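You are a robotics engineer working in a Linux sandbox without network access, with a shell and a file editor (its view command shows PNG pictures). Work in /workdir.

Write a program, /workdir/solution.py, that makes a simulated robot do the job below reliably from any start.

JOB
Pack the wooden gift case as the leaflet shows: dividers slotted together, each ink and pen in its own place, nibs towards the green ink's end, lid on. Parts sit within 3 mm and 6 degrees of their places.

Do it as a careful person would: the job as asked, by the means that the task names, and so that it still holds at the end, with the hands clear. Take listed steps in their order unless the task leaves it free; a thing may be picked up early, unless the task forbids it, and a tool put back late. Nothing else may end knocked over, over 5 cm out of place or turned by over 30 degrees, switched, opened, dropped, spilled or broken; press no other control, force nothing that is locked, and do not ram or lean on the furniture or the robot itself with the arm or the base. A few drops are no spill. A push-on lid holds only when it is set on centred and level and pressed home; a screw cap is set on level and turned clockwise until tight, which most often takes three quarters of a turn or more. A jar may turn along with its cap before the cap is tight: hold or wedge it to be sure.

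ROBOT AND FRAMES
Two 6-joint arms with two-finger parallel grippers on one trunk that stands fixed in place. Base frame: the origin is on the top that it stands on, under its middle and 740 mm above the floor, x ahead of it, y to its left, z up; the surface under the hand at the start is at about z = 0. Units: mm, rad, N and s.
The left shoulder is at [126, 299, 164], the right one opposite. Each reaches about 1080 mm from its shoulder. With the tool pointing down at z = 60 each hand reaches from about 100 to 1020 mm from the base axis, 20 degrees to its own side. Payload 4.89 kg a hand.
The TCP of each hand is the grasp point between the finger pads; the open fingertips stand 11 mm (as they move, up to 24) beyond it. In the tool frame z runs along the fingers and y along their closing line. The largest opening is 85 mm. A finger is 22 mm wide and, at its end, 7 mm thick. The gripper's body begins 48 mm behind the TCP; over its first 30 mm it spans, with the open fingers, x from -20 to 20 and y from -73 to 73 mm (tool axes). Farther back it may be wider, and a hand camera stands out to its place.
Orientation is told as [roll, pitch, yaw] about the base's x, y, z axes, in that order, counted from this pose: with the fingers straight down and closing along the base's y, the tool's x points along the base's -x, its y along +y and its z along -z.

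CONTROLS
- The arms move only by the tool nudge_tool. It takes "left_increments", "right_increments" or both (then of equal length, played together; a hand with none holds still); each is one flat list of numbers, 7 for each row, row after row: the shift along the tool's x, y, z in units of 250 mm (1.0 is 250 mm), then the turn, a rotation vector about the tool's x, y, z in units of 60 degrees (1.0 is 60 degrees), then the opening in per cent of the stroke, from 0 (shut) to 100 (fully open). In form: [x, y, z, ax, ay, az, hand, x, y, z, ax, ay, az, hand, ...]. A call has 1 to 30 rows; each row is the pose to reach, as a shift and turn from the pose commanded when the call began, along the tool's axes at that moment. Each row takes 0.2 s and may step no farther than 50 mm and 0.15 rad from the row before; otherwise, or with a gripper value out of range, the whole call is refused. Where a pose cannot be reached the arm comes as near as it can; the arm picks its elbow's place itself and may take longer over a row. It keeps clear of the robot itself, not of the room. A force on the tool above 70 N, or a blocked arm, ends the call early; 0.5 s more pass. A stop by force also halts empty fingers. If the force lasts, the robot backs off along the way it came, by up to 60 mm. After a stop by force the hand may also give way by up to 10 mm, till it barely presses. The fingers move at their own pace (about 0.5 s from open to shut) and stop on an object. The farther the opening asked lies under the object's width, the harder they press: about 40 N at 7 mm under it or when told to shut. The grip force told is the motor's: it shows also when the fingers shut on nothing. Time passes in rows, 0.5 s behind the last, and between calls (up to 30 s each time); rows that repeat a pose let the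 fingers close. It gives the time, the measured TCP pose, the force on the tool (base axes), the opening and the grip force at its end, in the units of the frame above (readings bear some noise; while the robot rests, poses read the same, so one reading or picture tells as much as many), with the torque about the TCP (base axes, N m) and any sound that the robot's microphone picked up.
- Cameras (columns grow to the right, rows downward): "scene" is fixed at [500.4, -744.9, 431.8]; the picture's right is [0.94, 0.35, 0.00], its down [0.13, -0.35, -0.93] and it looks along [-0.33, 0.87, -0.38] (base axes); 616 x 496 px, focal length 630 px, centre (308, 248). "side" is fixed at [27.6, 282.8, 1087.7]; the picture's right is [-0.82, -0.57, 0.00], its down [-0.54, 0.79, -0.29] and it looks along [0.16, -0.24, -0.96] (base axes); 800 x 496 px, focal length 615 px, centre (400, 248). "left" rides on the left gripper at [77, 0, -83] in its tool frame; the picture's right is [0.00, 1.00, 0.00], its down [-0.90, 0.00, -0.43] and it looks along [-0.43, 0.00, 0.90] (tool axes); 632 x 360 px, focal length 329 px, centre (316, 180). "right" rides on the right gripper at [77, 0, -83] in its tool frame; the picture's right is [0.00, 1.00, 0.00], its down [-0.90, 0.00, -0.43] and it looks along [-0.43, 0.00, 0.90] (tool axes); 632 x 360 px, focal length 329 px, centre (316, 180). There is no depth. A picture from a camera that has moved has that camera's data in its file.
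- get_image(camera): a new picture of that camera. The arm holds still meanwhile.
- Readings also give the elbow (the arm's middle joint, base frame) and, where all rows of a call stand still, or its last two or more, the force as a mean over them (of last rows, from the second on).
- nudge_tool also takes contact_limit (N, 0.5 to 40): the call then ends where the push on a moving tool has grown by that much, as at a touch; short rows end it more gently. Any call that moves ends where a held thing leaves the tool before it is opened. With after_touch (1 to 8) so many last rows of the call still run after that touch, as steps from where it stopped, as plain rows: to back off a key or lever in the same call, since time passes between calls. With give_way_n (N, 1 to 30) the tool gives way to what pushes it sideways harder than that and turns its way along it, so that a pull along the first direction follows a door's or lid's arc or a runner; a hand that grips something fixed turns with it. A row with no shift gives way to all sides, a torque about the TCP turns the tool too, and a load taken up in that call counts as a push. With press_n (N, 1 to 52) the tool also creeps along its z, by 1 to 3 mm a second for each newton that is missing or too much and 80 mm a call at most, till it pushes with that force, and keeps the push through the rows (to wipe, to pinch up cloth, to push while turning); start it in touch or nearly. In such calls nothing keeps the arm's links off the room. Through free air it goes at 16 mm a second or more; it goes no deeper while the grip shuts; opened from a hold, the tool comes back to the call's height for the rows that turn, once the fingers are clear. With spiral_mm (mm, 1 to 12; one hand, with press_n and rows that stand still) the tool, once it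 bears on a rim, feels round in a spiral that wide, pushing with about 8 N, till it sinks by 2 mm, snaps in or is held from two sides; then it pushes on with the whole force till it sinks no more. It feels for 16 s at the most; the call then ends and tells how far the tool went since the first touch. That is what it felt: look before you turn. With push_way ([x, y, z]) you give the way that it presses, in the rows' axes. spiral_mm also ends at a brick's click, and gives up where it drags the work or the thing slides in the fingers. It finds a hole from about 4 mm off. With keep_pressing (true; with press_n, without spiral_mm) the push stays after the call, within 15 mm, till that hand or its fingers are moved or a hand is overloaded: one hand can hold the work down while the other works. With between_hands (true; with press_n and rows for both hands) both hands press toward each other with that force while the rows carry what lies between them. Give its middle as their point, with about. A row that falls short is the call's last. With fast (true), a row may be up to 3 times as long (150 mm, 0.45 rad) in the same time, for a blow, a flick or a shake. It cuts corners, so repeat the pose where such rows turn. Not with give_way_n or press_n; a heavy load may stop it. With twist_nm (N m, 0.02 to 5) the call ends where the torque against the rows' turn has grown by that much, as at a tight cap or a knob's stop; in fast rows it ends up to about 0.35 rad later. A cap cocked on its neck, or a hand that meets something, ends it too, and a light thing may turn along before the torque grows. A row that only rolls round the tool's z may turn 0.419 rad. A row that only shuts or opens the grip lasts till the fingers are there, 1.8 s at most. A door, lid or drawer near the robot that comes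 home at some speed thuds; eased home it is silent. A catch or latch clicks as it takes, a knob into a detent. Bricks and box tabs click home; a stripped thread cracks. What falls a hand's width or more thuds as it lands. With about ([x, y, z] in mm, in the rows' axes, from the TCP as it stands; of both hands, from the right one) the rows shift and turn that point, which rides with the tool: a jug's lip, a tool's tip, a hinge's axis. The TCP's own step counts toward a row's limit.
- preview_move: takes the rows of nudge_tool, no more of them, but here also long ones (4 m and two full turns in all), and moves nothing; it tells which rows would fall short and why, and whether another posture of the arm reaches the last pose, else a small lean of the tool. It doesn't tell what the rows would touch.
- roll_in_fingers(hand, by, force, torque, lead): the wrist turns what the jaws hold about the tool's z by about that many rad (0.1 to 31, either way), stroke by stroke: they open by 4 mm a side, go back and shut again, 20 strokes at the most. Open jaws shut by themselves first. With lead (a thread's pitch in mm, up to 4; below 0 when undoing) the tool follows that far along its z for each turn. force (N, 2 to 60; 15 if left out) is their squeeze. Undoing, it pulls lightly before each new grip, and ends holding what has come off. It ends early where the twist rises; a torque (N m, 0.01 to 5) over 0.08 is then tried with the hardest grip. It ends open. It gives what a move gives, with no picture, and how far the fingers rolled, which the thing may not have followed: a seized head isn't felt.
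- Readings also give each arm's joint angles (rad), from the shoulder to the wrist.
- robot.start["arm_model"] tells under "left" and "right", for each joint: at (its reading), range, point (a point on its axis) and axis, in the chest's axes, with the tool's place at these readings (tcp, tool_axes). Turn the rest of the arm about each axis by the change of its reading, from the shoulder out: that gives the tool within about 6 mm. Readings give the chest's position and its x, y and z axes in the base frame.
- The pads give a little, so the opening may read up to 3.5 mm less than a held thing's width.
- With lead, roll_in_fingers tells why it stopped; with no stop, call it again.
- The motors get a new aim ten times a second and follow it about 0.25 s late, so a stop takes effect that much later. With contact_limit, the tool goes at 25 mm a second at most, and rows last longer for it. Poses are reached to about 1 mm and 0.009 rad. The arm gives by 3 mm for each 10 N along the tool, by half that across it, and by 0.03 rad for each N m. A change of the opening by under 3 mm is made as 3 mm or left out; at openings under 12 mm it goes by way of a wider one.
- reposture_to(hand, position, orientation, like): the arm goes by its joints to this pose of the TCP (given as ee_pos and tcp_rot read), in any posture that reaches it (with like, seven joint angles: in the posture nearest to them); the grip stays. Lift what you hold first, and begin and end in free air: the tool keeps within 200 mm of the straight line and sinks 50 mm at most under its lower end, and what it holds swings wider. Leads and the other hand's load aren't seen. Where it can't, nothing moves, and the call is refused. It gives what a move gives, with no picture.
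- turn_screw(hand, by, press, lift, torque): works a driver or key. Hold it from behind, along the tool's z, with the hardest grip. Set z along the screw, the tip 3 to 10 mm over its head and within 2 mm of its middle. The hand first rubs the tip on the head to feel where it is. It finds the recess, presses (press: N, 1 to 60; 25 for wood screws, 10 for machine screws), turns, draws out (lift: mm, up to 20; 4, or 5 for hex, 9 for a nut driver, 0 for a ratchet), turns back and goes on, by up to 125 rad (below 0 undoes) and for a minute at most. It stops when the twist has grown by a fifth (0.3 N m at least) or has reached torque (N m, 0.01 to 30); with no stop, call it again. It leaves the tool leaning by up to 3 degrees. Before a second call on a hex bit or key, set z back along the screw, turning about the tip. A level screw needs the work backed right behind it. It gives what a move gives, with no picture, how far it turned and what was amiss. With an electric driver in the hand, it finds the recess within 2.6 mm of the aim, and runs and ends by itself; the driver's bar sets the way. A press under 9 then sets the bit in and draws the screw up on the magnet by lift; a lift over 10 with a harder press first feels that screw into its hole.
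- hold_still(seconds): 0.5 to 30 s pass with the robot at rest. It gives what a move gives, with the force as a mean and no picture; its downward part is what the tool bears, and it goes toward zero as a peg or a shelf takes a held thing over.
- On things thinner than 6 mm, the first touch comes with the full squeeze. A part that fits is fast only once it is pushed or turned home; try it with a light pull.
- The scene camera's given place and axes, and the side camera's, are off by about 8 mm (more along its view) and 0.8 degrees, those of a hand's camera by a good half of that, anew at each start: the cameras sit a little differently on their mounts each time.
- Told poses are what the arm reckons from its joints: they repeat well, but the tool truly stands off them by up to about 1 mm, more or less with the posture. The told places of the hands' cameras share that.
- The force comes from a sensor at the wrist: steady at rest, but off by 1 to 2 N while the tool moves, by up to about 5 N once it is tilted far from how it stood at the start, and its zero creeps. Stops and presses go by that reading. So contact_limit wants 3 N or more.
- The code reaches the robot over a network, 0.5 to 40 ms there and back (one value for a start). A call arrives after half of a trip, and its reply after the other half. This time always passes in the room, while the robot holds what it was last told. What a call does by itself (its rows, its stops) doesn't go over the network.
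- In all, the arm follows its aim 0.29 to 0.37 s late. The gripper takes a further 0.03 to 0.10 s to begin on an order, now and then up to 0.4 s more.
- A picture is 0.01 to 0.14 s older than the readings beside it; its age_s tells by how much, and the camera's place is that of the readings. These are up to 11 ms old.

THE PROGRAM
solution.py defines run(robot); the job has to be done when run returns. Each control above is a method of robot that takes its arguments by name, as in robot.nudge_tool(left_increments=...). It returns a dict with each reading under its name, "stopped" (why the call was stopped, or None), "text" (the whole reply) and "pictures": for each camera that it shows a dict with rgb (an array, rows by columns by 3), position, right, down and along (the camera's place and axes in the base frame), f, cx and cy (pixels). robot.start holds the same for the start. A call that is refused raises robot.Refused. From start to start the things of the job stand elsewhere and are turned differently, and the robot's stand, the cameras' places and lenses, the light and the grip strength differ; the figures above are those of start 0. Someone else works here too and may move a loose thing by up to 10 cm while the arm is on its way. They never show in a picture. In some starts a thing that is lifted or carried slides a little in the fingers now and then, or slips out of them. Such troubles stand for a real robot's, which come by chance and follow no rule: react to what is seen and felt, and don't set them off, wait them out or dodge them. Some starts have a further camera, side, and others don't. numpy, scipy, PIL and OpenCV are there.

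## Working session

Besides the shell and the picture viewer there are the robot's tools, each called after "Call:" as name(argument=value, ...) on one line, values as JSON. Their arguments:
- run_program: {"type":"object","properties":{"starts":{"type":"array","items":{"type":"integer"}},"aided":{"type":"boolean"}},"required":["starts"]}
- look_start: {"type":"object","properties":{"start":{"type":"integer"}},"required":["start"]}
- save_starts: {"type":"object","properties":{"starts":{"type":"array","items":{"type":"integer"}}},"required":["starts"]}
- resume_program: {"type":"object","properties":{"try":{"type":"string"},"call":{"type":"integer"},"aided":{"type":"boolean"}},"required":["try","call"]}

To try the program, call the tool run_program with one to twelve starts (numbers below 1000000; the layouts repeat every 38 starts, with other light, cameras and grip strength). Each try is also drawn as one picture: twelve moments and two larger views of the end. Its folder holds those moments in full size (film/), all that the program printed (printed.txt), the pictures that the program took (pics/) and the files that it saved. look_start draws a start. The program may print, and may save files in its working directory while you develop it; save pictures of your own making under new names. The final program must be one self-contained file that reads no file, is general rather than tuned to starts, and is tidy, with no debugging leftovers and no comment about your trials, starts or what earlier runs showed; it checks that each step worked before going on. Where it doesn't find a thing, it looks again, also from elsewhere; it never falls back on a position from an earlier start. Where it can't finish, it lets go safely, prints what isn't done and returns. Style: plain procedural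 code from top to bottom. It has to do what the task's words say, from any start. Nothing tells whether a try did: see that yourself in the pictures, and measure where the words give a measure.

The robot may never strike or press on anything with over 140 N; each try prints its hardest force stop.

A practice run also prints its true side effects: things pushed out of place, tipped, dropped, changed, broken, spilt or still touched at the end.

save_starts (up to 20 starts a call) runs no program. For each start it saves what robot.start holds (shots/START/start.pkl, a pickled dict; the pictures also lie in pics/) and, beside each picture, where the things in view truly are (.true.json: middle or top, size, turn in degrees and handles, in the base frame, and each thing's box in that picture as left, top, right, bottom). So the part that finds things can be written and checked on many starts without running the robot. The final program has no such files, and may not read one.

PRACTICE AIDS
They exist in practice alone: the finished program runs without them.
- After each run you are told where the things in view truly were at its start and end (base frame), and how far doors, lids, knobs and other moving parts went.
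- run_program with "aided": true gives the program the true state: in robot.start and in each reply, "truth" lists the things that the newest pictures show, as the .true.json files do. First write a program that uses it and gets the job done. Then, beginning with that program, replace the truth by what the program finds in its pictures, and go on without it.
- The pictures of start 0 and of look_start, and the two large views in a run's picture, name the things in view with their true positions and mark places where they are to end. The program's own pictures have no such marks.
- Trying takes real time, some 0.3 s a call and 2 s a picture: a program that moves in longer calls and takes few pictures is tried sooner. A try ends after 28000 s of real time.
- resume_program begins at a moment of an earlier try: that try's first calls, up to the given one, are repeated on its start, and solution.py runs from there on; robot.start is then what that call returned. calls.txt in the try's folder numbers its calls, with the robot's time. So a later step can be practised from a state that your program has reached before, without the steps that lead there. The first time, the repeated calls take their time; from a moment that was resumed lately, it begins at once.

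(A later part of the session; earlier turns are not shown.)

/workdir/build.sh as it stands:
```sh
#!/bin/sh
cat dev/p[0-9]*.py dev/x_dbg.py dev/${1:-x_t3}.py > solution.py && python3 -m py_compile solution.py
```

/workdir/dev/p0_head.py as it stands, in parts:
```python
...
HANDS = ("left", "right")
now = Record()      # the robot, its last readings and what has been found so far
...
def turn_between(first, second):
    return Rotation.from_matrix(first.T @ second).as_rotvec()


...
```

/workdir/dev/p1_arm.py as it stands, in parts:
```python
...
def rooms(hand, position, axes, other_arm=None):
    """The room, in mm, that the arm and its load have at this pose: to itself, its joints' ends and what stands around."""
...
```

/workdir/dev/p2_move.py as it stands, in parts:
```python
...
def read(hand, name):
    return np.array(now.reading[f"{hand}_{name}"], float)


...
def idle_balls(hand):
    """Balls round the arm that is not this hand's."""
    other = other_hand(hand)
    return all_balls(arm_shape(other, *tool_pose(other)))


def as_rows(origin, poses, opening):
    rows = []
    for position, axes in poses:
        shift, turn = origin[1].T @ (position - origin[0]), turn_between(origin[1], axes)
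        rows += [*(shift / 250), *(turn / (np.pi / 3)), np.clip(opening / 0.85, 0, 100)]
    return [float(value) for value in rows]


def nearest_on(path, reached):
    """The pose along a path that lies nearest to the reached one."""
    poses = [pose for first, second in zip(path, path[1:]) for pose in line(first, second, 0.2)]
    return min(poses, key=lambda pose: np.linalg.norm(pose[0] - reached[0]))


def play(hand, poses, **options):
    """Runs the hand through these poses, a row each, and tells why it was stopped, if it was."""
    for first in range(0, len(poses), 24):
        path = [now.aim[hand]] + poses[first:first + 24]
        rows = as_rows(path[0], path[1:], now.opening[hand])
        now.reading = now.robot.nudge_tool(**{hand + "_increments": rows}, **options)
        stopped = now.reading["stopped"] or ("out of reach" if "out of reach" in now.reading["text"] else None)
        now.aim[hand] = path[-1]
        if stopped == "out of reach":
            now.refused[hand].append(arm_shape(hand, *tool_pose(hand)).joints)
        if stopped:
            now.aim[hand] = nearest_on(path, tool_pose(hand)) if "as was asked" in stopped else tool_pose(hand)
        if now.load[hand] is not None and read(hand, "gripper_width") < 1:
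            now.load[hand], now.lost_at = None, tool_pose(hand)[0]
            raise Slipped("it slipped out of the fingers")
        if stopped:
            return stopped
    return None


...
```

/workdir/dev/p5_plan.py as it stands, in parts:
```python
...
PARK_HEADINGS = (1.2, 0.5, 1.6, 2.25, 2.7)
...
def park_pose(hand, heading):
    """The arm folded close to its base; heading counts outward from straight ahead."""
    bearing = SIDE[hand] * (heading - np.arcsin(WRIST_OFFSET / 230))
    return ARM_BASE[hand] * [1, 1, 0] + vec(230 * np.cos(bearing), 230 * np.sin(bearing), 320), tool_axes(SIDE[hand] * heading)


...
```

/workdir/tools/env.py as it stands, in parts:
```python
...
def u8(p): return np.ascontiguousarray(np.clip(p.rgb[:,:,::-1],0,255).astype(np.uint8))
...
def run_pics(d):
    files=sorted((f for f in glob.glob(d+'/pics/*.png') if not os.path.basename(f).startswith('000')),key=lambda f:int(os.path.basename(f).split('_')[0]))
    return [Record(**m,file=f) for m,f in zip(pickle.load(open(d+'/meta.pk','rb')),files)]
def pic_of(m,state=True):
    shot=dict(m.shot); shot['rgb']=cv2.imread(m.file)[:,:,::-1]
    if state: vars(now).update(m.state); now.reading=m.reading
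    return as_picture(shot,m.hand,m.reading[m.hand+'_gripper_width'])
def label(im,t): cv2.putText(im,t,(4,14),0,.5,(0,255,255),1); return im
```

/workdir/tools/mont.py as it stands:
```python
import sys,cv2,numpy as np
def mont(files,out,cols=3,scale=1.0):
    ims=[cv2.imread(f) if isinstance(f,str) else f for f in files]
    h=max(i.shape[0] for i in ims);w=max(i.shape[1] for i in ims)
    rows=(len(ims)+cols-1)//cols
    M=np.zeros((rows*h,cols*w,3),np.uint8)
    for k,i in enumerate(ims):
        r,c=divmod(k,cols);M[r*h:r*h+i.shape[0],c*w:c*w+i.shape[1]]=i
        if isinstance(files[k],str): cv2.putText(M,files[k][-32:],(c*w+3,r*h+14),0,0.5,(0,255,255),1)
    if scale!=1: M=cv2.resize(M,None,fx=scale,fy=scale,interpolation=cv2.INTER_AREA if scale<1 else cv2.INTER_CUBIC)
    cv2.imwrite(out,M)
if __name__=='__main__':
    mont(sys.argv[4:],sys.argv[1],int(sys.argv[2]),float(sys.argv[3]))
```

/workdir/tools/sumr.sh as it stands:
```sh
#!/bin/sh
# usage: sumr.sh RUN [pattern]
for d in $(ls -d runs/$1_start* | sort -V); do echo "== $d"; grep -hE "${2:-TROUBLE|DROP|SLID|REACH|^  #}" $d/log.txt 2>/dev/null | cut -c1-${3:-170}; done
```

Call:
run_program(starts=[3,6,11,15], aided=true)

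```text
start 3: the program crashed; ended at 99 s after 143 calls; force stops 0; side effects: none; picture: runs/016_start3/film.png
truly, at the start (base frame, mm): wooden gift case middle [391.0, 102.0, 18.0], turned -13.0 degrees; long divider middle [365.0, 350.0, 19.0], turned -90.0 degrees; long divider middle [405.0, 350.0, 19.0], turned -90.0 degrees; notched divider middle [245.0, 350.0, 19.0], turned -90.0 degrees; notched divider middle [285.0, 350.0, 19.0], turned -90.0 degrees; notched divider middle [325.0, 350.0, 19.0], turned -90.0 degrees; small red ink bottle middle [283.0, -177.0, 26.0], turned -30.0 degrees; small orange ink bottle middle [195.0, -211.0, 26.0], turned 69.0 degrees; small yellow ink bottle middle [302.0, -340.0, 26.0], turned 146.0 degrees; small green ink bottle middle [102.0, -7.0, 26.0], turned -113.0 degrees; small teal ink bottle middle [275.0, -247.0, 26.0], turned 37.0 degrees; small blue ink bottle middle [403.0, -70.0, 26.0], turned -129.0 degrees; small purple ink bottle middle [123.0, 91.0, 26.0], turned 20.0 degrees; small pink ink bottle middle [204.0, 131.0, 26.0], turned 57.0 degrees; blue gift pen middle [467.0, 361.0, 23.0], turned -95.0 degrees; red gift pen middle [512.0, 390.0, 23.0], turned -90.0 degrees
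truly, at the end (base frame, mm): wooden gift case middle [391.0, 102.0, 18.0], turned -13.0 degrees; long divider middle [365.0, 350.0, 19.0], turned -90.0 degrees; long divider middle [405.0, 350.0, 19.0], turned -90.0 degrees; notched divider middle [245.0, 350.0, 19.0], turned -90.0 degrees; notched divider middle [285.0, 350.0, 19.0], turned -90.0 degrees; notched divider middle [325.0, 350.0, 19.0], turned -90.0 degrees; small red ink bottle middle [283.0, -177.0, 26.0], turned -30.0 degrees; small orange ink bottle middle [195.0, -211.0, 26.0], turned 69.0 degrees; small yellow ink bottle middle [302.0, -340.0, 26.0], turned 146.0 degrees; small green ink bottle middle [102.0, -7.0, 26.0], turned -113.0 degrees; small teal ink bottle middle [275.0, -247.0, 26.0], turned 37.0 degrees; small blue ink bottle middle [403.0, -70.0, 26.0], turned -129.0 degrees; small purple ink bottle middle [123.0, 91.0, 26.0], turned 20.0 degrees; small pink ink bottle middle [204.0, 131.0, 26.0], turned 57.0 degrees; blue gift pen middle [467.0, 361.0, 23.0], turned -95.0 degrees; red gift pen middle [512.0, 390.0, 23.0], turned -90.0 degrees
Traceback (most recent call last):
  File "solution.py", line 1303, in run
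    robot=Spy(robot); begin(robot); survey()
                                    ~~~~~~^^
  File "solution.py", line 971, in survey
    take_turn("left")
    ~~~~~~~~~^^^^^^^^
  File "solution.py", line 732, in take_turn
    raise Trouble(f"the {other} arm cannot make way")
<run_path>.Trouble: the right arm cannot make way

start 6: the program crashed; ended at 103 s after 160 calls; force stops 0; side effects: none; picture: runs/016_start6/film.png
truly, at the start (base frame, mm): wooden gift case middle [126.0, 176.0, 18.0], turned -74.0 degrees; long divider middle [365.0, 400.0, 19.0], turned -90.0 degrees; long divider middle [405.0, 400.0, 19.0], turned -90.0 degrees; notched divider middle [245.0, 400.0, 19.0], turned -90.0 degrees; notched divider middle [285.0, 400.0, 19.0], turned -90.0 degrees; notched divider middle [325.0, 400.0, 19.0], turned -90.0 degrees; small red ink bottle middle [279.0, 195.0, 26.0], turned 137.0 degrees; small orange ink bottle middle [108.0, -250.0, 26.0], turned 17.0 degrees; small yellow ink bottle middle [412.0, 199.0, 26.0], turned 130.0 degrees; small green ink bottle middle [285.0, 56.0, 26.0], turned 140.0 degrees; small teal ink bottle middle [174.0, -166.0, 26.0], turned 102.0 degrees; small blue ink bottle middle [209.0, -10.0, 26.0], turned 9.0 degrees; small purple ink bottle middle [296.0, -132.0, 26.0], turned -86.0 degrees; small pink ink bottle middle [316.0, -11.0, 26.0], turned 155.0 degrees; blue gift pen middle [468.0, 440.0, 23.0], turned -90.0 degrees; red gift pen middle [512.0, 439.0, 23.0], turned -77.0 degrees
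truly, at the end (base frame, mm): wooden gift case middle [126.0, 176.0, 18.0], turned -74.0 degrees; long divider middle [365.0, 400.0, 19.0], turned -90.0 degrees; long divider middle [405.0, 400.0, 19.0], turned -90.0 degrees; notched divider middle [245.0, 400.0, 19.0], turned -90.0 degrees; notched divider middle [285.0, 400.0, 19.0], turned -90.0 degrees; notched divider middle [325.0, 400.0, 19.0], turned -90.0 degrees; small red ink bottle middle [279.0, 195.0, 26.0], turned 137.0 degrees; small orange ink bottle middle [108.0, -250.0, 26.0], turned 17.0 degrees; small yellow ink bottle middle [412.0, 199.0, 26.0], turned 130.0 degrees; small green ink bottle middle [285.0, 56.0, 26.0], turned 140.0 degrees; small teal ink bottle middle [174.0, -166.0, 26.0], turned 102.0 degrees; small blue ink bottle middle [209.0, -10.0, 26.0], turned 9.0 degrees; small purple ink bottle middle [296.0, -132.0, 26.0], turned -86.0 degrees; small pink ink bottle middle [316.0, -11.0, 26.0], turned 155.0 degrees; blue gift pen middle [468.0, 440.0, 23.0], turned -90.0 degrees; red gift pen middle [512.0, 439.0, 23.0], turned -77.0 degrees
Traceback (most recent call last):
  File "solution.py", line 1303, in run
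    robot=Spy(robot); begin(robot); survey()
                                    ~~~~~~^^
  File "solution.py", line 971, in survey
    take_turn("left")
    ~~~~~~~~~^^^^^^^^
  File "solution.py", line 732, in take_turn
    raise Trouble(f"the {other} arm cannot make way")
<run_path>.Trouble: the right arm cannot make way

start 11: the program crashed; ended at 93 s after 122 calls; force stops 0; side effects: none; picture: runs/016_start11/film.png
truly, at the start (base frame, mm): wooden gift case middle [329.0, -15.0, 18.0], turned -165.0 degrees; long divider middle [365.0, 200.0, 19.0], turned -90.0 degrees; long divider middle [405.0, 200.0, 19.0], turned -90.0 degrees; notched divider middle [245.0, 200.0, 19.0], turned -90.0 degrees; notched divider middle [285.0, 200.0, 19.0], turned -90.0 degrees; notched divider middle [325.0, 200.0, 19.0], turned -90.0 degrees; small red ink bottle middle [188.0, -175.0, 26.0], turned 16.0 degrees; small orange ink bottle middle [280.0, -177.0, 26.0], turned -110.0 degrees; small yellow ink bottle middle [482.0, -100.0, 26.0], turned 99.0 degrees; small green ink bottle middle [347.0, -214.0, 26.0], turned 91.0 degrees; small teal ink bottle middle [440.0, -287.0, 26.0], turned 59.0 degrees; small blue ink bottle middle [306.0, -463.0, 26.0], turned 98.0 degrees; small purple ink bottle middle [122.0, 2.0, 26.0], turned 83.0 degrees; small pink ink bottle middle [131.0, -288.0, 26.0], turned 160.0 degrees; blue gift pen middle [466.0, 255.0, 23.0], turned -92.0 degrees; red gift pen middle [512.0, 240.0, 23.0], turned -90.0 degrees
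truly, at the end (base frame, mm): wooden gift case middle [329.0, -15.0, 18.0], turned -165.0 degrees; long divider middle [365.0, 200.0, 19.0], turned -90.0 degrees; long divider middle [405.0, 200.0, 19.0], turned -90.0 degrees; notched divider middle [245.0, 200.0, 19.0], turned -90.0 degrees; notched divider middle [285.0, 200.0, 19.0], turned -90.0 degrees; notched divider middle [325.0, 200.0, 19.0], turned -90.0 degrees; small red ink bottle middle [188.0, -175.0, 26.0], turned 16.0 degrees; small orange ink bottle middle [280.0, -177.0, 26.0], turned -110.0 degrees; small yellow ink bottle middle [482.0, -100.0, 26.0], turned 99.0 degrees; small green ink bottle middle [347.0, -214.0, 26.0], turned 91.0 degrees; small teal ink bottle middle [440.0, -287.0, 26.0], turned 59.0 degrees; small blue ink bottle middle [306.0, -463.0, 26.0], turned 98.0 degrees; small purple ink bottle middle [122.0, 2.0, 26.0], turned 83.0 degrees; small pink ink bottle middle [131.0, -288.0, 26.0], turned 160.0 degrees; blue gift pen middle [466.0, 255.0, 23.0], turned -92.0 degrees; red gift pen middle [512.0, 240.0, 23.0], turned -90.0 degrees
Traceback (most recent call last):
  File "solution.py", line 1303, in run
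    robot=Spy(robot); begin(robot); survey()
                                    ~~~~~~^^
  File "solution.py", line 971, in survey
    take_turn("left")
    ~~~~~~~~~^^^^^^^^
  File "solution.py", line 732, in take_turn
    raise Trouble(f"the {other} arm cannot make way")
<run_path>.Trouble: the right arm cannot make way

start 15: the program crashed; ended at 97 s after 149 calls; force stops 0; side effects: none; picture: runs/016_start15/film.png
truly, at the start (base frame, mm): wooden gift case middle [199.0, 75.0, 18.0], turned -57.0 degrees; long divider middle [365.0, 300.0, 19.0], turned -90.0 degrees; long divider middle [405.0, 300.0, 19.0], turned -90.0 degrees; notched divider middle [245.0, 300.0, 19.0], turned -90.0 degrees; notched divider middle [285.0, 300.0, 19.0], turned -90.0 degrees; notched divider middle [325.0, 300.0, 19.0], turned -90.0 degrees; small red ink bottle middle [357.0, -262.0, 26.0], turned 53.0 degrees; small orange ink bottle middle [498.0, -400.0, 26.0], turned 113.0 degrees; small yellow ink bottle middle [487.0, -27.0, 26.0], turned 174.0 degrees; small green ink bottle middle [428.0, 31.0, 26.0], turned -83.0 degrees; small teal ink bottle middle [275.0, -127.0, 26.0], turned -39.0 degrees; small blue ink bottle middle [143.0, -260.0, 26.0], turned 158.0 degrees; small purple ink bottle middle [223.0, -297.0, 26.0], turned 25.0 degrees; small pink ink bottle middle [493.0, 47.0, 26.0], turned 73.0 degrees; blue gift pen middle [469.0, 359.0, 23.0], turned -88.0 degrees; red gift pen middle [512.0, 340.0, 23.0], turned -90.0 degrees
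truly, at the end (base frame, mm): wooden gift case middle [199.0, 75.0, 18.0], turned -57.0 degrees; long divider middle [365.0, 300.0, 19.0], turned -90.0 degrees; long divider middle [405.0, 300.0, 19.0], turned -90.0 degrees; notched divider middle [245.0, 300.0, 19.0], turned -90.0 degrees; notched divider middle [285.0, 300.0, 19.0], turned -90.0 degrees; notched divider middle [325.0, 300.0, 19.0], turned -90.0 degrees; small red ink bottle middle [357.0, -262.0, 26.0], turned 53.0 degrees; small orange ink bottle middle [498.0, -400.0, 26.0], turned 113.0 degrees; small yellow ink bottle middle [487.0, -27.0, 26.0], turned 174.0 degrees; small green ink bottle middle [428.0, 31.0, 26.0], turned -83.0 degrees; small teal ink bottle middle [275.0, -127.0, 26.0], turned -39.0 degrees; small blue ink bottle middle [143.0, -260.0, 26.0], turned 158.0 degrees; small purple ink bottle middle [223.0, -297.0, 26.0], turned 25.0 degrees; small pink ink bottle middle [493.0, 47.0, 26.0], turned 73.0 degrees; blue gift pen middle [469.0, 359.0, 23.0], turned -88.0 degrees; red gift pen middle [512.0, 340.0, 23.0], turned -90.0 degrees
Traceback (most recent call last):
  File "solution.py", line 1303, in run
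    robot=Spy(robot); begin(robot); survey()
                                    ~~~~~~^^
  File "solution.py", line 971, in survey
    take_turn("left")
    ~~~~~~~~~^^^^^^^^
  File "solution.py", line 732, in take_turn
    raise Trouble(f"the {other} arm cannot make way")
<run_path>.Trouble: the right arm cannot make way
```

```bash
cd /workdir && head -3 runs/016_start3/log.txt | cut -c1-420; tail -2 runs/016_start3/log.txt | cut -c1-300; wc -l runs/016_*/log.txt | head -4;  tail -4 runs/016_start3/calls.txt; cat > /tmp/a.py <<'E'
exec(open('tools/env.py').read())
m=run_pics('runs/016_start3')[-1]; p=pic_of(m)
print(now.parked,now.busy,{h:len(now.refused[h]) for h in HANDS},[ (h,now.aim[h][0].round()) for h in HANDS])
idle=idle_balls('right')
print(rooms('right',*now.aim['right'],idle).round())
for hd in PARK_HEADINGS: print(hd,rooms('right',*park_pose('right',hd),idle).round())
E
python3 /tmp/a.py
```

```text
PREVIEW 3 every row is in reach
PREVIEW 85 right hand would fall short: row 12 (row 12: joint 6 at its end (1 is at the shoulder); short by 24.0 mm and 3.595 rad; another posture of the arm reaches the last pose)
PREVIEW 86 right hand would fall short: row 12 (row 12: joint 6 at its end (1 is at the shoulder); short by 28.0 mm and 3.56 rad; another posture of the arm reaches the last pose)
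PREVIEW 142 right hand would fall short: row 15 (row 15: joint 6 at its end (1 is at the shoulder); short by 28.0 mm and 3.211 rad; another posture of the arm reaches the last pose)
PREVIEW 143 right hand would fall short: row 17 (row 17: joint 6 at its end (1 is at the shoulder); short by 16.0 mm and 3.752 rad; another posture of the arm reaches the last pose)
   41 runs/016_start11/log.txt
   67 runs/016_start15/log.txt
   60 runs/016_start3/log.txt
   78 runs/016_start6/log.txt
140 99.2 s preview_move
141 99.3 s preview_move
142 99.4 s preview_move
143 99.5 s preview_move
{'left': 0.5, 'right': None} right {'left': 0, 'right': 0} [('left', array([288., 392., 320.])), ('right', array([384., 103., 136.]))]
[ 269.  127.   59.  171.  167.  125.  299.  120.  201.  200. 4081.]
1.2 [ 228.  106.   60.   62.   89.  310.  442.  136.  587.  200. 4081.]
0.5 [ 228.  106.   60.   74.   70.  310.  428.  132.  462.  200. 4081.]
1.6 [ 228.  106.   60.  126.  212.  310.  487.  185.  622.  200. 4081.]
2.25 [ 213.  106.   60.  299.  332.  310.  347.  360.  486.  200. 4081.]
2.7 [  78.  106.   60.  299.  341.  310.  317.  454.  456.  200. 4081.]
```

```bash
cd /workdir && cat > tools/ed.py <<'E'
def sub(f,a,b,new):
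    f='/workdir/dev/'+f; s=open(f).read(); i=s.index(a); j=s.index(b,i) if b else len(s); open(f,'w').write(s[:i]+new+s[j:])
def rep(f,a,b):
    f='/workdir/dev/'+f; s=open(f).read(); assert s.count(a)==1,(f,a,s.count(a)); open(f,'w').write(s.replace(a,b))
E
python3 - <<'E'
exec(open('tools/ed.py').read())
sub('p2_move.py','def as_rows','def nearest_on','''def as_rows(origin, poses, opening):
    rows, turn = [], np.zeros(3)
    for position, axes in poses:
        short_way = turn_between(origin[1], axes)
        long_way = short_way * (1 - 2 * np.pi / (np.linalg.norm(short_way) + 1e-9))
        turn = long_way if np.linalg.norm(turn) > 2 and turn @ short_way < 0 else short_way
        rows += [*(origin[1].T @ (position - origin[0]) / 250), *(turn / (np.pi / 3)), np.clip(opening / 0.85, 0, 100)]
    return [float(value) for value in rows]


''')
rep('p2_move.py','range(0, len(poses), 24)','range(0, len(poses), 22)')
rep('p2_move.py','poses[first:first + 24]','poses[first:first + 22]')
E
./build.sh x_d
```

```text
(no output)
```

Call:
run_program(starts=[3], aided=true)

```text
start 3: the program ran to its end; ended at 526 s after 377 calls; force stops 0; side effects: none; picture: runs/017_start3/film.png
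truly, at the start (base frame, mm): wooden gift case middle [391.0, 102.0, 18.0], turned -13.0 degrees; long divider middle [365.0, 350.0, 19.0], turned -90.0 degrees; long divider middle [405.0, 350.0, 19.0], turned -90.0 degrees; notched divider middle [245.0, 350.0, 19.0], turned -90.0 degrees; notched divider middle [285.0, 350.0, 19.0], turned -90.0 degrees; notched divider middle [325.0, 350.0, 19.0], turned -90.0 degrees; small red ink bottle middle [283.0, -177.0, 26.0], turned -30.0 degrees; small orange ink bottle middle [195.0, -211.0, 26.0], turned 69.0 degrees; small yellow ink bottle middle [302.0, -340.0, 26.0], turned 146.0 degrees; small green ink bottle middle [102.0, -7.0, 26.0], turned -113.0 degrees; small teal ink bottle middle [275.0, -247.0, 26.0], turned 37.0 degrees; small blue ink bottle middle [403.0, -70.0, 26.0], turned -129.0 degrees; small purple ink bottle middle [123.0, 91.0, 26.0], turned 20.0 degrees; small pink ink bottle middle [204.0, 131.0, 26.0], turned 57.0 degrees; blue gift pen middle [467.0, 361.0, 23.0], turned -95.0 degrees; red gift pen middle [512.0, 390.0, 23.0], turned -90.0 degrees
truly, at the end (base frame, mm): wooden gift case middle [391.0, 102.0, 18.0], turned -13.0 degrees; long divider middle [345.0, 346.0, 14.0], turned -91.0 degrees; long divider middle [442.0, 324.0, 26.0], turned -95.0 degrees; notched divider middle [245.0, 350.0, 19.0], turned -90.0 degrees; notched divider middle [284.0, 350.0, 19.0], turned -90.0 degrees; notched divider middle [288.0, 355.0, 27.0], turned -90.0 degrees; small red ink bottle middle [282.0, -185.0, 26.0], turned -30.0 degrees; small orange ink bottle middle [191.0, -205.0, 26.0], turned 59.0 degrees; small yellow ink bottle middle [307.0, -312.0, 26.0], turned 151.0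 degrees; small green ink bottle middle [104.0, -1.0, 26.0], turned -116.0 degrees; small teal ink bottle middle [275.0, -247.0, 26.0], turned 37.0 degrees; small blue ink bottle middle [403.0, -70.0, 26.0], turned -129.0 degrees; small purple ink bottle middle [123.0, 91.0, 26.0], turned 20.0 degrees; small pink ink bottle middle [204.0, 131.0, 26.0], turned 57.0 degrees; blue gift pen middle [466.0, 355.0, 23.0], turned 79.0 degrees; red gift pen middle [512.0, 391.0, 23.0], turned 92.0 degrees
```

Call:
run_program(starts=[6,11,15,16,17], aided=true)

```text
start 6: the program ran to its end; ended at 459 s after 343 calls; force stops 0; side effects: none; picture: runs/018_start6/film.png
truly, at the start (base frame, mm): wooden gift case middle [126.0, 176.0, 18.0], turned -74.0 degrees; long divider middle [365.0, 400.0, 19.0], turned -90.0 degrees; long divider middle [405.0, 400.0, 19.0], turned -90.0 degrees; notched divider middle [245.0, 400.0, 19.0], turned -90.0 degrees; notched divider middle [285.0, 400.0, 19.0], turned -90.0 degrees; notched divider middle [325.0, 400.0, 19.0], turned -90.0 degrees; small red ink bottle middle [279.0, 195.0, 26.0], turned 137.0 degrees; small orange ink bottle middle [108.0, -250.0, 26.0], turned 17.0 degrees; small yellow ink bottle middle [412.0, 199.0, 26.0], turned 130.0 degrees; small green ink bottle middle [285.0, 56.0, 26.0], turned 140.0 degrees; small teal ink bottle middle [174.0, -166.0, 26.0], turned 102.0 degrees; small blue ink bottle middle [209.0, -10.0, 26.0], turned 9.0 degrees; small purple ink bottle middle [296.0, -132.0, 26.0], turned -86.0 degrees; small pink ink bottle middle [316.0, -11.0, 26.0], turned 155.0 degrees; blue gift pen middle [468.0, 440.0, 23.0], turned -90.0 degrees; red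 gift pen middle [512.0, 439.0, 23.0], turned -77.0 degrees
truly, at the end (base frame, mm): wooden gift case middle [126.0, 176.0, 18.0], turned -74.0 degrees; long divider middle [365.0, 399.0, 19.0], turned -90.0 degrees; long divider middle [416.0, 402.0, 14.0], turned -72.0 degrees; notched divider middle [245.0, 400.0, 19.0], turned -90.0 degrees; notched divider middle [285.0, 400.0, 19.0], turned -90.0 degrees; notched divider middle [311.0, 401.0, 14.0], turned -89.0 degrees; small red ink bottle middle [157.0, 173.0, 24.0], turned 106.0 degrees; small orange ink bottle middle [114.0, -187.0, 19.0], turned -6.0 degrees; small yellow ink bottle middle [370.0, 198.0, 26.0], turned 123.0 degrees; small green ink bottle middle [284.0, 53.0, 26.0], turned 139.0 degrees; small teal ink bottle middle [174.0, -166.0, 26.0], turned 102.0 degrees; small blue ink bottle middle [209.0, -10.0, 26.0], turned 9.0 degrees; small purple ink bottle middle [296.0, -132.0, 26.0], turned -86.0 degrees; small pink ink bottle middle [316.0, -11.0, 26.0], turned 155.0 degrees; blue gift pen middle [468.0, 442.0, 23.0], turned -88.0 degrees; red gift pen middle [512.0, 442.0, 23.0], turned -178.0 degrees

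start 11: the program ran to its end; ended at 489 s after 371 calls; force stops 0; side effects: none; picture: runs/018_start11/film.png
truly, at the start (base frame, mm): wooden gift case middle [329.0, -15.0, 18.0], turned -165.0 degrees; long divider middle [365.0, 200.0, 19.0], turned -90.0 degrees; long divider middle [405.0, 200.0, 19.0], turned -90.0 degrees; notched divider middle [245.0, 200.0, 19.0], turned -90.0 degrees; notched divider middle [285.0, 200.0, 19.0], turned -90.0 degrees; notched divider middle [325.0, 200.0, 19.0], turned -90.0 degrees; small red ink bottle middle [188.0, -175.0, 26.0], turned 16.0 degrees; small orange ink bottle middle [280.0, -177.0, 26.0], turned -110.0 degrees; small yellow ink bottle middle [482.0, -100.0, 26.0], turned 99.0 degrees; small green ink bottle middle [347.0, -214.0, 26.0], turned 91.0 degrees; small teal ink bottle middle [440.0, -287.0, 26.0], turned 59.0 degrees; small blue ink bottle middle [306.0, -463.0, 26.0], turned 98.0 degrees; small purple ink bottle middle [122.0, 2.0, 26.0], turned 83.0 degrees; small pink ink bottle middle [131.0, -288.0, 26.0], turned 160.0 degrees; blue gift pen middle [466.0, 255.0, 23.0], turned -92.0 degrees; red gift pen middle [512.0, 240.0, 23.0], turned -90.0 degrees
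truly, at the end (base frame, mm): wooden gift case middle [329.0, -15.0, 18.0], turned -165.0 degrees; long divider middle [365.0, 200.0, 19.0], turned -90.0 degrees; long divider middle [405.0, 207.0, 23.0], turned -90.0 degrees; notched divider middle [204.0, 190.0, 2.0], turned -95.0 degrees; notched divider middle [266.0, 200.0, 14.0], turned -89.0 degrees; notched divider middle [310.0, 198.0, 14.0], turned -86.0 degrees; small red ink bottle middle [201.0, -162.0, 26.0], turned 20.0 degrees; small orange ink bottle middle [311.0, -150.0, 19.0], turned -48.0 degrees; small yellow ink bottle middle [464.0, -10.0, 26.0], turned 91.0 degrees; small green ink bottle middle [347.0, -220.0, 26.0], turned 82.0 degrees; small teal ink bottle middle [440.0, -287.0, 26.0], turned 59.0 degrees; small blue ink bottle middle [306.0, -463.0, 26.0], turned 98.0 degrees; small purple ink bottle middle [122.0, 2.0, 26.0], turned 83.0 degrees; small pink ink bottle middle [131.0, -288.0, 26.0], turned 160.0 degrees; blue gift pen middle [467.0, 254.0, 23.0], turned -90.0 degrees; red gift pen middle [511.0, 242.0, 23.0], turned -91.0 degrees

start 15: the program ran to its end; ended at 448 s after 348 calls; force stops 0; side effects: none; picture: runs/018_start15/film.png
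truly, at the start (base frame, mm): wooden gift case middle [199.0, 75.0, 18.0], turned -57.0 degrees; long divider middle [365.0, 300.0, 19.0], turned -90.0 degrees; long divider middle [405.0, 300.0, 19.0], turned -90.0 degrees; notched divider middle [245.0, 300.0, 19.0], turned -90.0 degrees; notched divider middle [285.0, 300.0, 19.0], turned -90.0 degrees; notched divider middle [325.0, 300.0, 19.0], turned -90.0 degrees; small red ink bottle middle [357.0, -262.0, 26.0], turned 53.0 degrees; small orange ink bottle middle [498.0, -400.0, 26.0], turned 113.0 degrees; small yellow ink bottle middle [487.0, -27.0, 26.0], turned 174.0 degrees; small green ink bottle middle [428.0, 31.0, 26.0], turned -83.0 degrees; small teal ink bottle middle [275.0, -127.0, 26.0], turned -39.0 degrees; small blue ink bottle middle [143.0, -260.0, 26.0], turned 158.0 degrees; small purple ink bottle middle [223.0, -297.0, 26.0], turned 25.0 degrees; small pink ink bottle middle [493.0, 47.0, 26.0], turned 73.0 degrees; blue gift pen middle [469.0, 359.0, 23.0], turned -88.0 degrees; red gift pen middle [512.0, 340.0, 23.0], turned -90.0 degrees
truly, at the end (base frame, mm): wooden gift case middle [199.0, 75.0, 18.0], turned -57.0 degrees; long divider middle [365.0, 300.0, 19.0], turned -90.0 degrees; long divider middle [405.0, 300.0, 19.0], turned -90.0 degrees; notched divider middle [246.0, 300.0, 19.0], turned -90.0 degrees; notched divider middle [262.0, 305.0, 14.0], turned -90.0 degrees; notched divider middle [325.0, 299.0, 19.0], turned -90.0 degrees; small red ink bottle middle [340.0, -272.0, 19.0], turned -2.0 degrees; small orange ink bottle middle [498.0, -400.0, 26.0], turned 113.0 degrees; small yellow ink bottle middle [441.0, -16.0, 26.0], turned 173.0 degrees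; small green ink bottle middle [383.0, 3.0, 19.0], turned -29.0 degrees; small teal ink bottle middle [275.0, -127.0, 26.0], turned -39.0 degrees; small blue ink bottle middle [143.0, -260.0, 26.0], turned 158.0 degrees; small purple ink bottle middle [223.0, -297.0, 26.0], turned 25.0 degrees; small pink ink bottle middle [493.0, 47.0, 26.0], turned 73.0 degrees; blue gift pen middle [468.0, 357.0, 23.0], turned -89.0 degrees; red gift pen middle [513.0, 343.0, 23.0], turned -90.0 degrees

start 16: the program ran to its end; ended at 538 s after 387 calls; force stops 0; side effects: none; picture: runs/018_start16/film.png
truly, at the start (base frame, mm): wooden gift case middle [381.0, 31.0, 18.0], turned -178.0 degrees; long divider middle [365.0, 300.0, 19.0], turned -90.0 degrees; long divider middle [405.0, 300.0, 19.0], turned -90.0 degrees; notched divider middle [245.0, 300.0, 19.0], turned -90.0 degrees; notched divider middle [285.0, 300.0, 19.0], turned -90.0 degrees; notched divider middle [325.0, 300.0, 19.0], turned -90.0 degrees; small red ink bottle middle [222.0, -378.0, 26.0], turned -30.0 degrees; small orange ink bottle middle [309.0, -460.0, 26.0], turned -20.0 degrees; small yellow ink bottle middle [110.0, 81.0, 26.0], turned -165.0 degrees; small green ink bottle middle [179.0, 61.0, 26.0], turned -142.0 degrees; small teal ink bottle middle [233.0, -221.0, 26.0], turned -57.0 degrees; small blue ink bottle middle [194.0, -33.0, 26.0], turned 151.0 degrees; small purple ink bottle middle [185.0, -127.0, 26.0], turned 49.0 degrees; small pink ink bottle middle [250.0, -140.0, 26.0], turned 10.0 degrees; blue gift pen middle [468.0, 340.0, 23.0], turned -90.0 degrees; red gift pen middle [512.0, 340.0, 23.0], turned -90.0 degrees
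truly, at the end (base frame, mm): wooden gift case middle [381.0, 31.0, 18.0], turned -178.0 degrees; long divider middle [376.0, 300.0, 14.0], turned -90.0 degrees; long divider middle [405.0, 299.0, 19.0], turned -90.0 degrees; notched divider middle [238.0, 313.0, 14.0], turned -96.0 degrees; notched divider middle [285.0, 301.0, 19.0], turned -90.0 degrees; notched divider middle [326.0, 300.0, 19.0], turned -90.0 degrees; small red ink bottle middle [219.0, -389.0, 19.0], turned -19.0 degrees; small orange ink bottle middle [307.0, -460.0, 26.0], turned -24.0 degrees; small yellow ink bottle middle [128.0, 75.0, 26.0], turned -171.0 degrees; small green ink bottle middle [181.0, 61.0, 26.0], turned -141.0 degrees; small teal ink bottle middle [233.0, -221.0, 26.0], turned -57.0 degrees; small blue ink bottle middle [194.0, -33.0, 26.0], turned 151.0 degrees; small purple ink bottle middle [185.0, -127.0, 26.0], turned 49.0 degrees; small pink ink bottle middle [250.0, -140.0, 26.0], turned 10.0 degrees; blue gift pen middle [468.0, 342.0, 23.0], turned -89.0 degrees; red gift pen middle [511.0, 343.0, 23.0], turned -1.0 degrees

start 17: the program ran to its end; ended at 431 s after 327 calls; force stops 0; side effects: none; picture: runs/018_start17/film.png
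truly, at the start (base frame, mm): wooden gift case middle [396.0, 45.0, 18.0], turned -140.0 degrees; long divider middle [365.0, 300.0, 19.0], turned -90.0 degrees; long divider middle [405.0, 300.0, 19.0], turned -90.0 degrees; notched divider middle [245.0, 300.0, 19.0], turned -90.0 degrees; notched divider middle [285.0, 300.0, 19.0], turned -90.0 degrees; notched divider middle [325.0, 300.0, 19.0], turned -90.0 degrees; small red ink bottle middle [282.0, -269.0, 26.0], turned -36.0 degrees; small orange ink bottle middle [82.0, -58.0, 26.0], turned 153.0 degrees; small yellow ink bottle middle [280.0, -450.0, 26.0], turned -47.0 degrees; small green ink bottle middle [369.0, -401.0, 26.0], turned 4.0 degrees; small teal ink bottle middle [46.0, -265.0, 26.0], turned 69.0 degrees; small blue ink bottle middle [183.0, -265.0, 26.0], turned -140.0 degrees; small purple ink bottle middle [207.0, -133.0, 26.0], turned -56.0 degrees; small pink ink bottle middle [396.0, -117.0, 26.0], turned 169.0 degrees; blue gift pen middle [467.0, 366.0, 23.0], turned 88.0 degrees; red gift pen middle [512.0, 362.0, 23.0], turned 63.0 degrees
truly, at the end (base frame, mm): wooden gift case middle [396.0, 45.0, 18.0], turned -140.0 degrees; long divider middle [362.0, 300.0, 19.0], turned -90.0 degrees; long divider middle [351.0, 279.0, 35.0], turned -26.0 degrees; notched divider middle [245.0, 301.0, 19.0], turned -90.0 degrees; notched divider middle [285.0, 300.0, 19.0], turned -90.0 degrees; notched divider middle [325.0, 300.0, 19.0], turned -90.0 degrees; small red ink bottle middle [262.0, -290.0, 19.0], turned -32.0 degrees; small orange ink bottle middle [117.0, -16.0, 26.0], turned 151.0 degrees; small yellow ink bottle middle [291.0, -413.0, 26.0], turned -49.0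 degrees; small green ink bottle middle [363.0, -401.0, 26.0], turned 16.0 degrees; small teal ink bottle middle [46.0, -265.0, 26.0], turned 69.0 degrees; small blue ink bottle middle [183.0, -265.0, 26.0], turned -140.0 degrees; small purple ink bottle middle [207.0, -133.0, 26.0], turned -56.0 degrees; small pink ink bottle middle [396.0, -117.0, 26.0], turned 169.0 degrees; blue gift pen middle [465.0, 368.0, 23.0], turned 89.0 degrees; red gift pen middle [513.0, 360.0, 23.0], turned -37.0 degrees
```

```bash
cd /workdir && (tools/sumr.sh 017 "TROUBLE|DROP|REACH|PREVIEW.*short"; tools/sumr.sh 018 "TROUBLE|DROP|REACH|PREVIEW.*short") | sed 's/^\[[0-9]* [0-9]*s\] //; s/ divider//; s/small //; s/ ink bottle//; s/DROP //' | cut -c1-110
```

```text
== runs/017_start3
blue gift pen  [ -3. -23.  23.] 89 79.0 [16.0, 30.0]
red gift pen  [ -1. -17.  23.] 89 92.0 [16.0, 30.0]
long  [ 36. -10.  26.] 91 -95.0 [11.0, 41.0]
long  [-21.  12.  14.] 90 -92.0 [12.0, 16.0]
long  [19.  2. 14.] 90 -91.0 [12.0, 16.0]
TROUBLE set_divider the fingers did not get hold of it
PREVIEW 242 left hand would fall short: row 12, 13, 14, 15, 16, 17, 18, 19 (row 12: the arm would meet the rob
notched  [43. 17. 27.] 179 -90.0 [12.0, 41.0]
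red carry [-2. -8. 26.] 0 -30.0 [0.0, 52.0]
orange  [-5.  6. 26.] 0 59.0 [0.0, 52.0]
yellow carry [ 4. 28. 26.] 0 151.0 [0.0, 52.0]
green  [-8.  6. 26.] 0 -116.0 [0.0, 52.0]
== runs/018_start6
PREVIEW 51 left hand would fall short: row 5 (row 5: the arm would meet the robot's body; short by 14.0 mm and
blue gift pen  [ -1. -15.  23.] 89 -88.0 [16.0, 30.0]
red gift pen  [  1. -14.  23.] 89 -178.0 [14.0, 32.0]
long  [11. 20. 14.] 90 -72.0 [12.0, 16.0]
long  [51. 20. 14.] 90 -72.0 [12.0, 16.0]
notched  [-14.   9.  14.] 90 -89.0 [12.0, 16.0]
TROUBLE set_divider it is not where it was seen before
TROUBLE set_divider it is not where it was seen before
red carry [-123.  -21.   24.] 90 106.0 [-2.0, 49.0]
orange  [ 6. 62. 19.] 90 -6.0 [-7.0, 44.0]
yellow carry [-43.  -1.  26.] 0 123.0 [0.0, 52.0]
green  [ 1. -4. 26.] 0 139.0 [0.0, 52.0]
== runs/018_start11
blue gift pen  [ 1. 14. 23.] 89 -90.0 [17.0, 29.0]
red gift pen  [ -1. -15.  23.] 89 -91.0 [16.0, 30.0]
long  [ -0. -11.  23.] 3 -90.0 [4.0, 41.0]
long  [ -0. -18.  19.] 0 -90.0 [4.0, 33.0]
notched  [-12.  -8.  14.] 90 -85.0 [12.0, 16.0]
notched  [-18.  -6.  14.] 90 -91.0 [12.0, 16.0]
notched  [21. -8. 14.] 90 -89.0 [12.0, 16.0]
red carry [12. 13. 26.] 0 20.0 [0.0, 52.0]
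orange  [31. 27. 19.] 90 -48.0 [-7.0, 44.0]
TROUBLE set_ink it is not where it was seen before
green  [-1. -6. 26.] 0 82.0 [0.0, 52.0]
== runs/018_start15
blue gift pen  [-0. 12. 23.] 89 -89.0 [17.0, 29.0]
red gift pen  [  2. -15.  23.] 89 -90.0 [16.0, 30.0]
long  [ 1. 17. 19.] 0 -90.0 [4.0, 33.0]
long  [ 1. 17. 19.] 0 -90.0 [4.0, 33.0]
notched  [ 1.  3. 19.] 0 -90.0 [4.0, 33.0]
notched  [-22.   0.  14.] 90 -90.0 [12.0, 16.0]
TROUBLE set_divider the fingers met something on their way down
red carry [-17. -10.  19.] 90 -2.0 [-7.0, 44.0]
TROUBLE set_ink it is not where it was seen before
yellow carry [-47.  12.  26.] 0 172.0 [0.0, 52.0]
green  [-45. -28.  19.] 90 -29.0 [-5.0, 42.0]
== runs/018_start16
blue gift pen  [ -0. -14.  23.] 89 -89.0 [16.0, 30.0]
red gift pen  [ -1. -13.  23.] 89 -1.0 [16.0, 30.0]
long  [ 0. 18. 19.] 0 -90.0 [4.0, 33.0]
long  [11. 18. 14.] 90 -90.0 [12.0, 16.0]
long  [51.  7. 14.] 90 -90.0 [12.0, 16.0]
long  [91. -3. 14.] 90 -90.0 [12.0, 16.0]
PREVIEW 255 left hand would fall short: row 1, 2 (row 1: the arm would meet the robot's body; short by 8.0 mm 
PREVIEW 256 left hand would fall short: row 1, 2, 3, 4, 5, 6, 7 (row 1: the arm would meet the robot's body; s
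notched  [-7. 24. 14.] 90 -96.0 [12.0, 16.0]
red carry [ -7. -12.  19.] 90 -19.0 [-4.0, 41.0]
orange  [-3.  1. 26.] 0 -24.0 [0.0, 52.0]
yellow carry [18. -5. 26.] 0 -171.0 [0.0, 52.0]
green  [ 1. -0. 26.] 0 -141.0 [0.0, 52.0]
== runs/018_start17
blue gift pen  [-2. 17. 23.] 91 89.0 [16.0, 29.0]
red gift pen  [ 1. 14. 23.] 90 -37.0 [17.0, 28.0]
long  [-43.  18.  19.] 15 -90.0 [4.0, 33.0]
TROUBLE set_divider the fingers met something on their way down
TROUBLE set_divider the fingers met something on their way down
TROUBLE set_divider the fingers met something on their way down
PREVIEW 213 left hand would fall short: row 1, 2, 3 (row 1: the arm would meet the robot's body; short by 11.0
PREVIEW 214 left hand would fall short: row 1, 2, 3, 4, 5, 6, 7, 8 (row 1: the arm would meet the robot's body
long  [106. -10.  35.] 90 -26.0 [33.0, 37.0]
red carry [-20. -21.  19.] 90 -32.0 [0.0, 37.0]
TROUBLE set_ink it is not where it was seen before
yellow carry [ 7. 37. 26.] 0 -49.0 [0.0, 52.0]
green  [-7.  0. 26.] 0 16.0 [0.0, 52.0]
```

```bash
cd /workdir
cat > /tmp/a.py <<'E'
exec(open('tools/env.py').read())
ims=[]
for d,ks in (('017_start3',(0,1)),('018_start11',(2,4)),('018_start16',(1,)),('018_start6',(0,))):
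    M=[m for m in run_pics('runs/'+d) if m.tag.startswith('dropped set_div')]
    tags=list(dict.fromkeys(m.tag for m in M))
    for k in ks:
        m=[m for m in M if m.tag==tags[k]][0]; ims.append(label(u8(pic_of(m)),d[4:]+' '+m.tag[20:]))
mont(ims,'/tmp/m.png',2)
E
python3 /tmp/a.py
```

```text
(no output)
```

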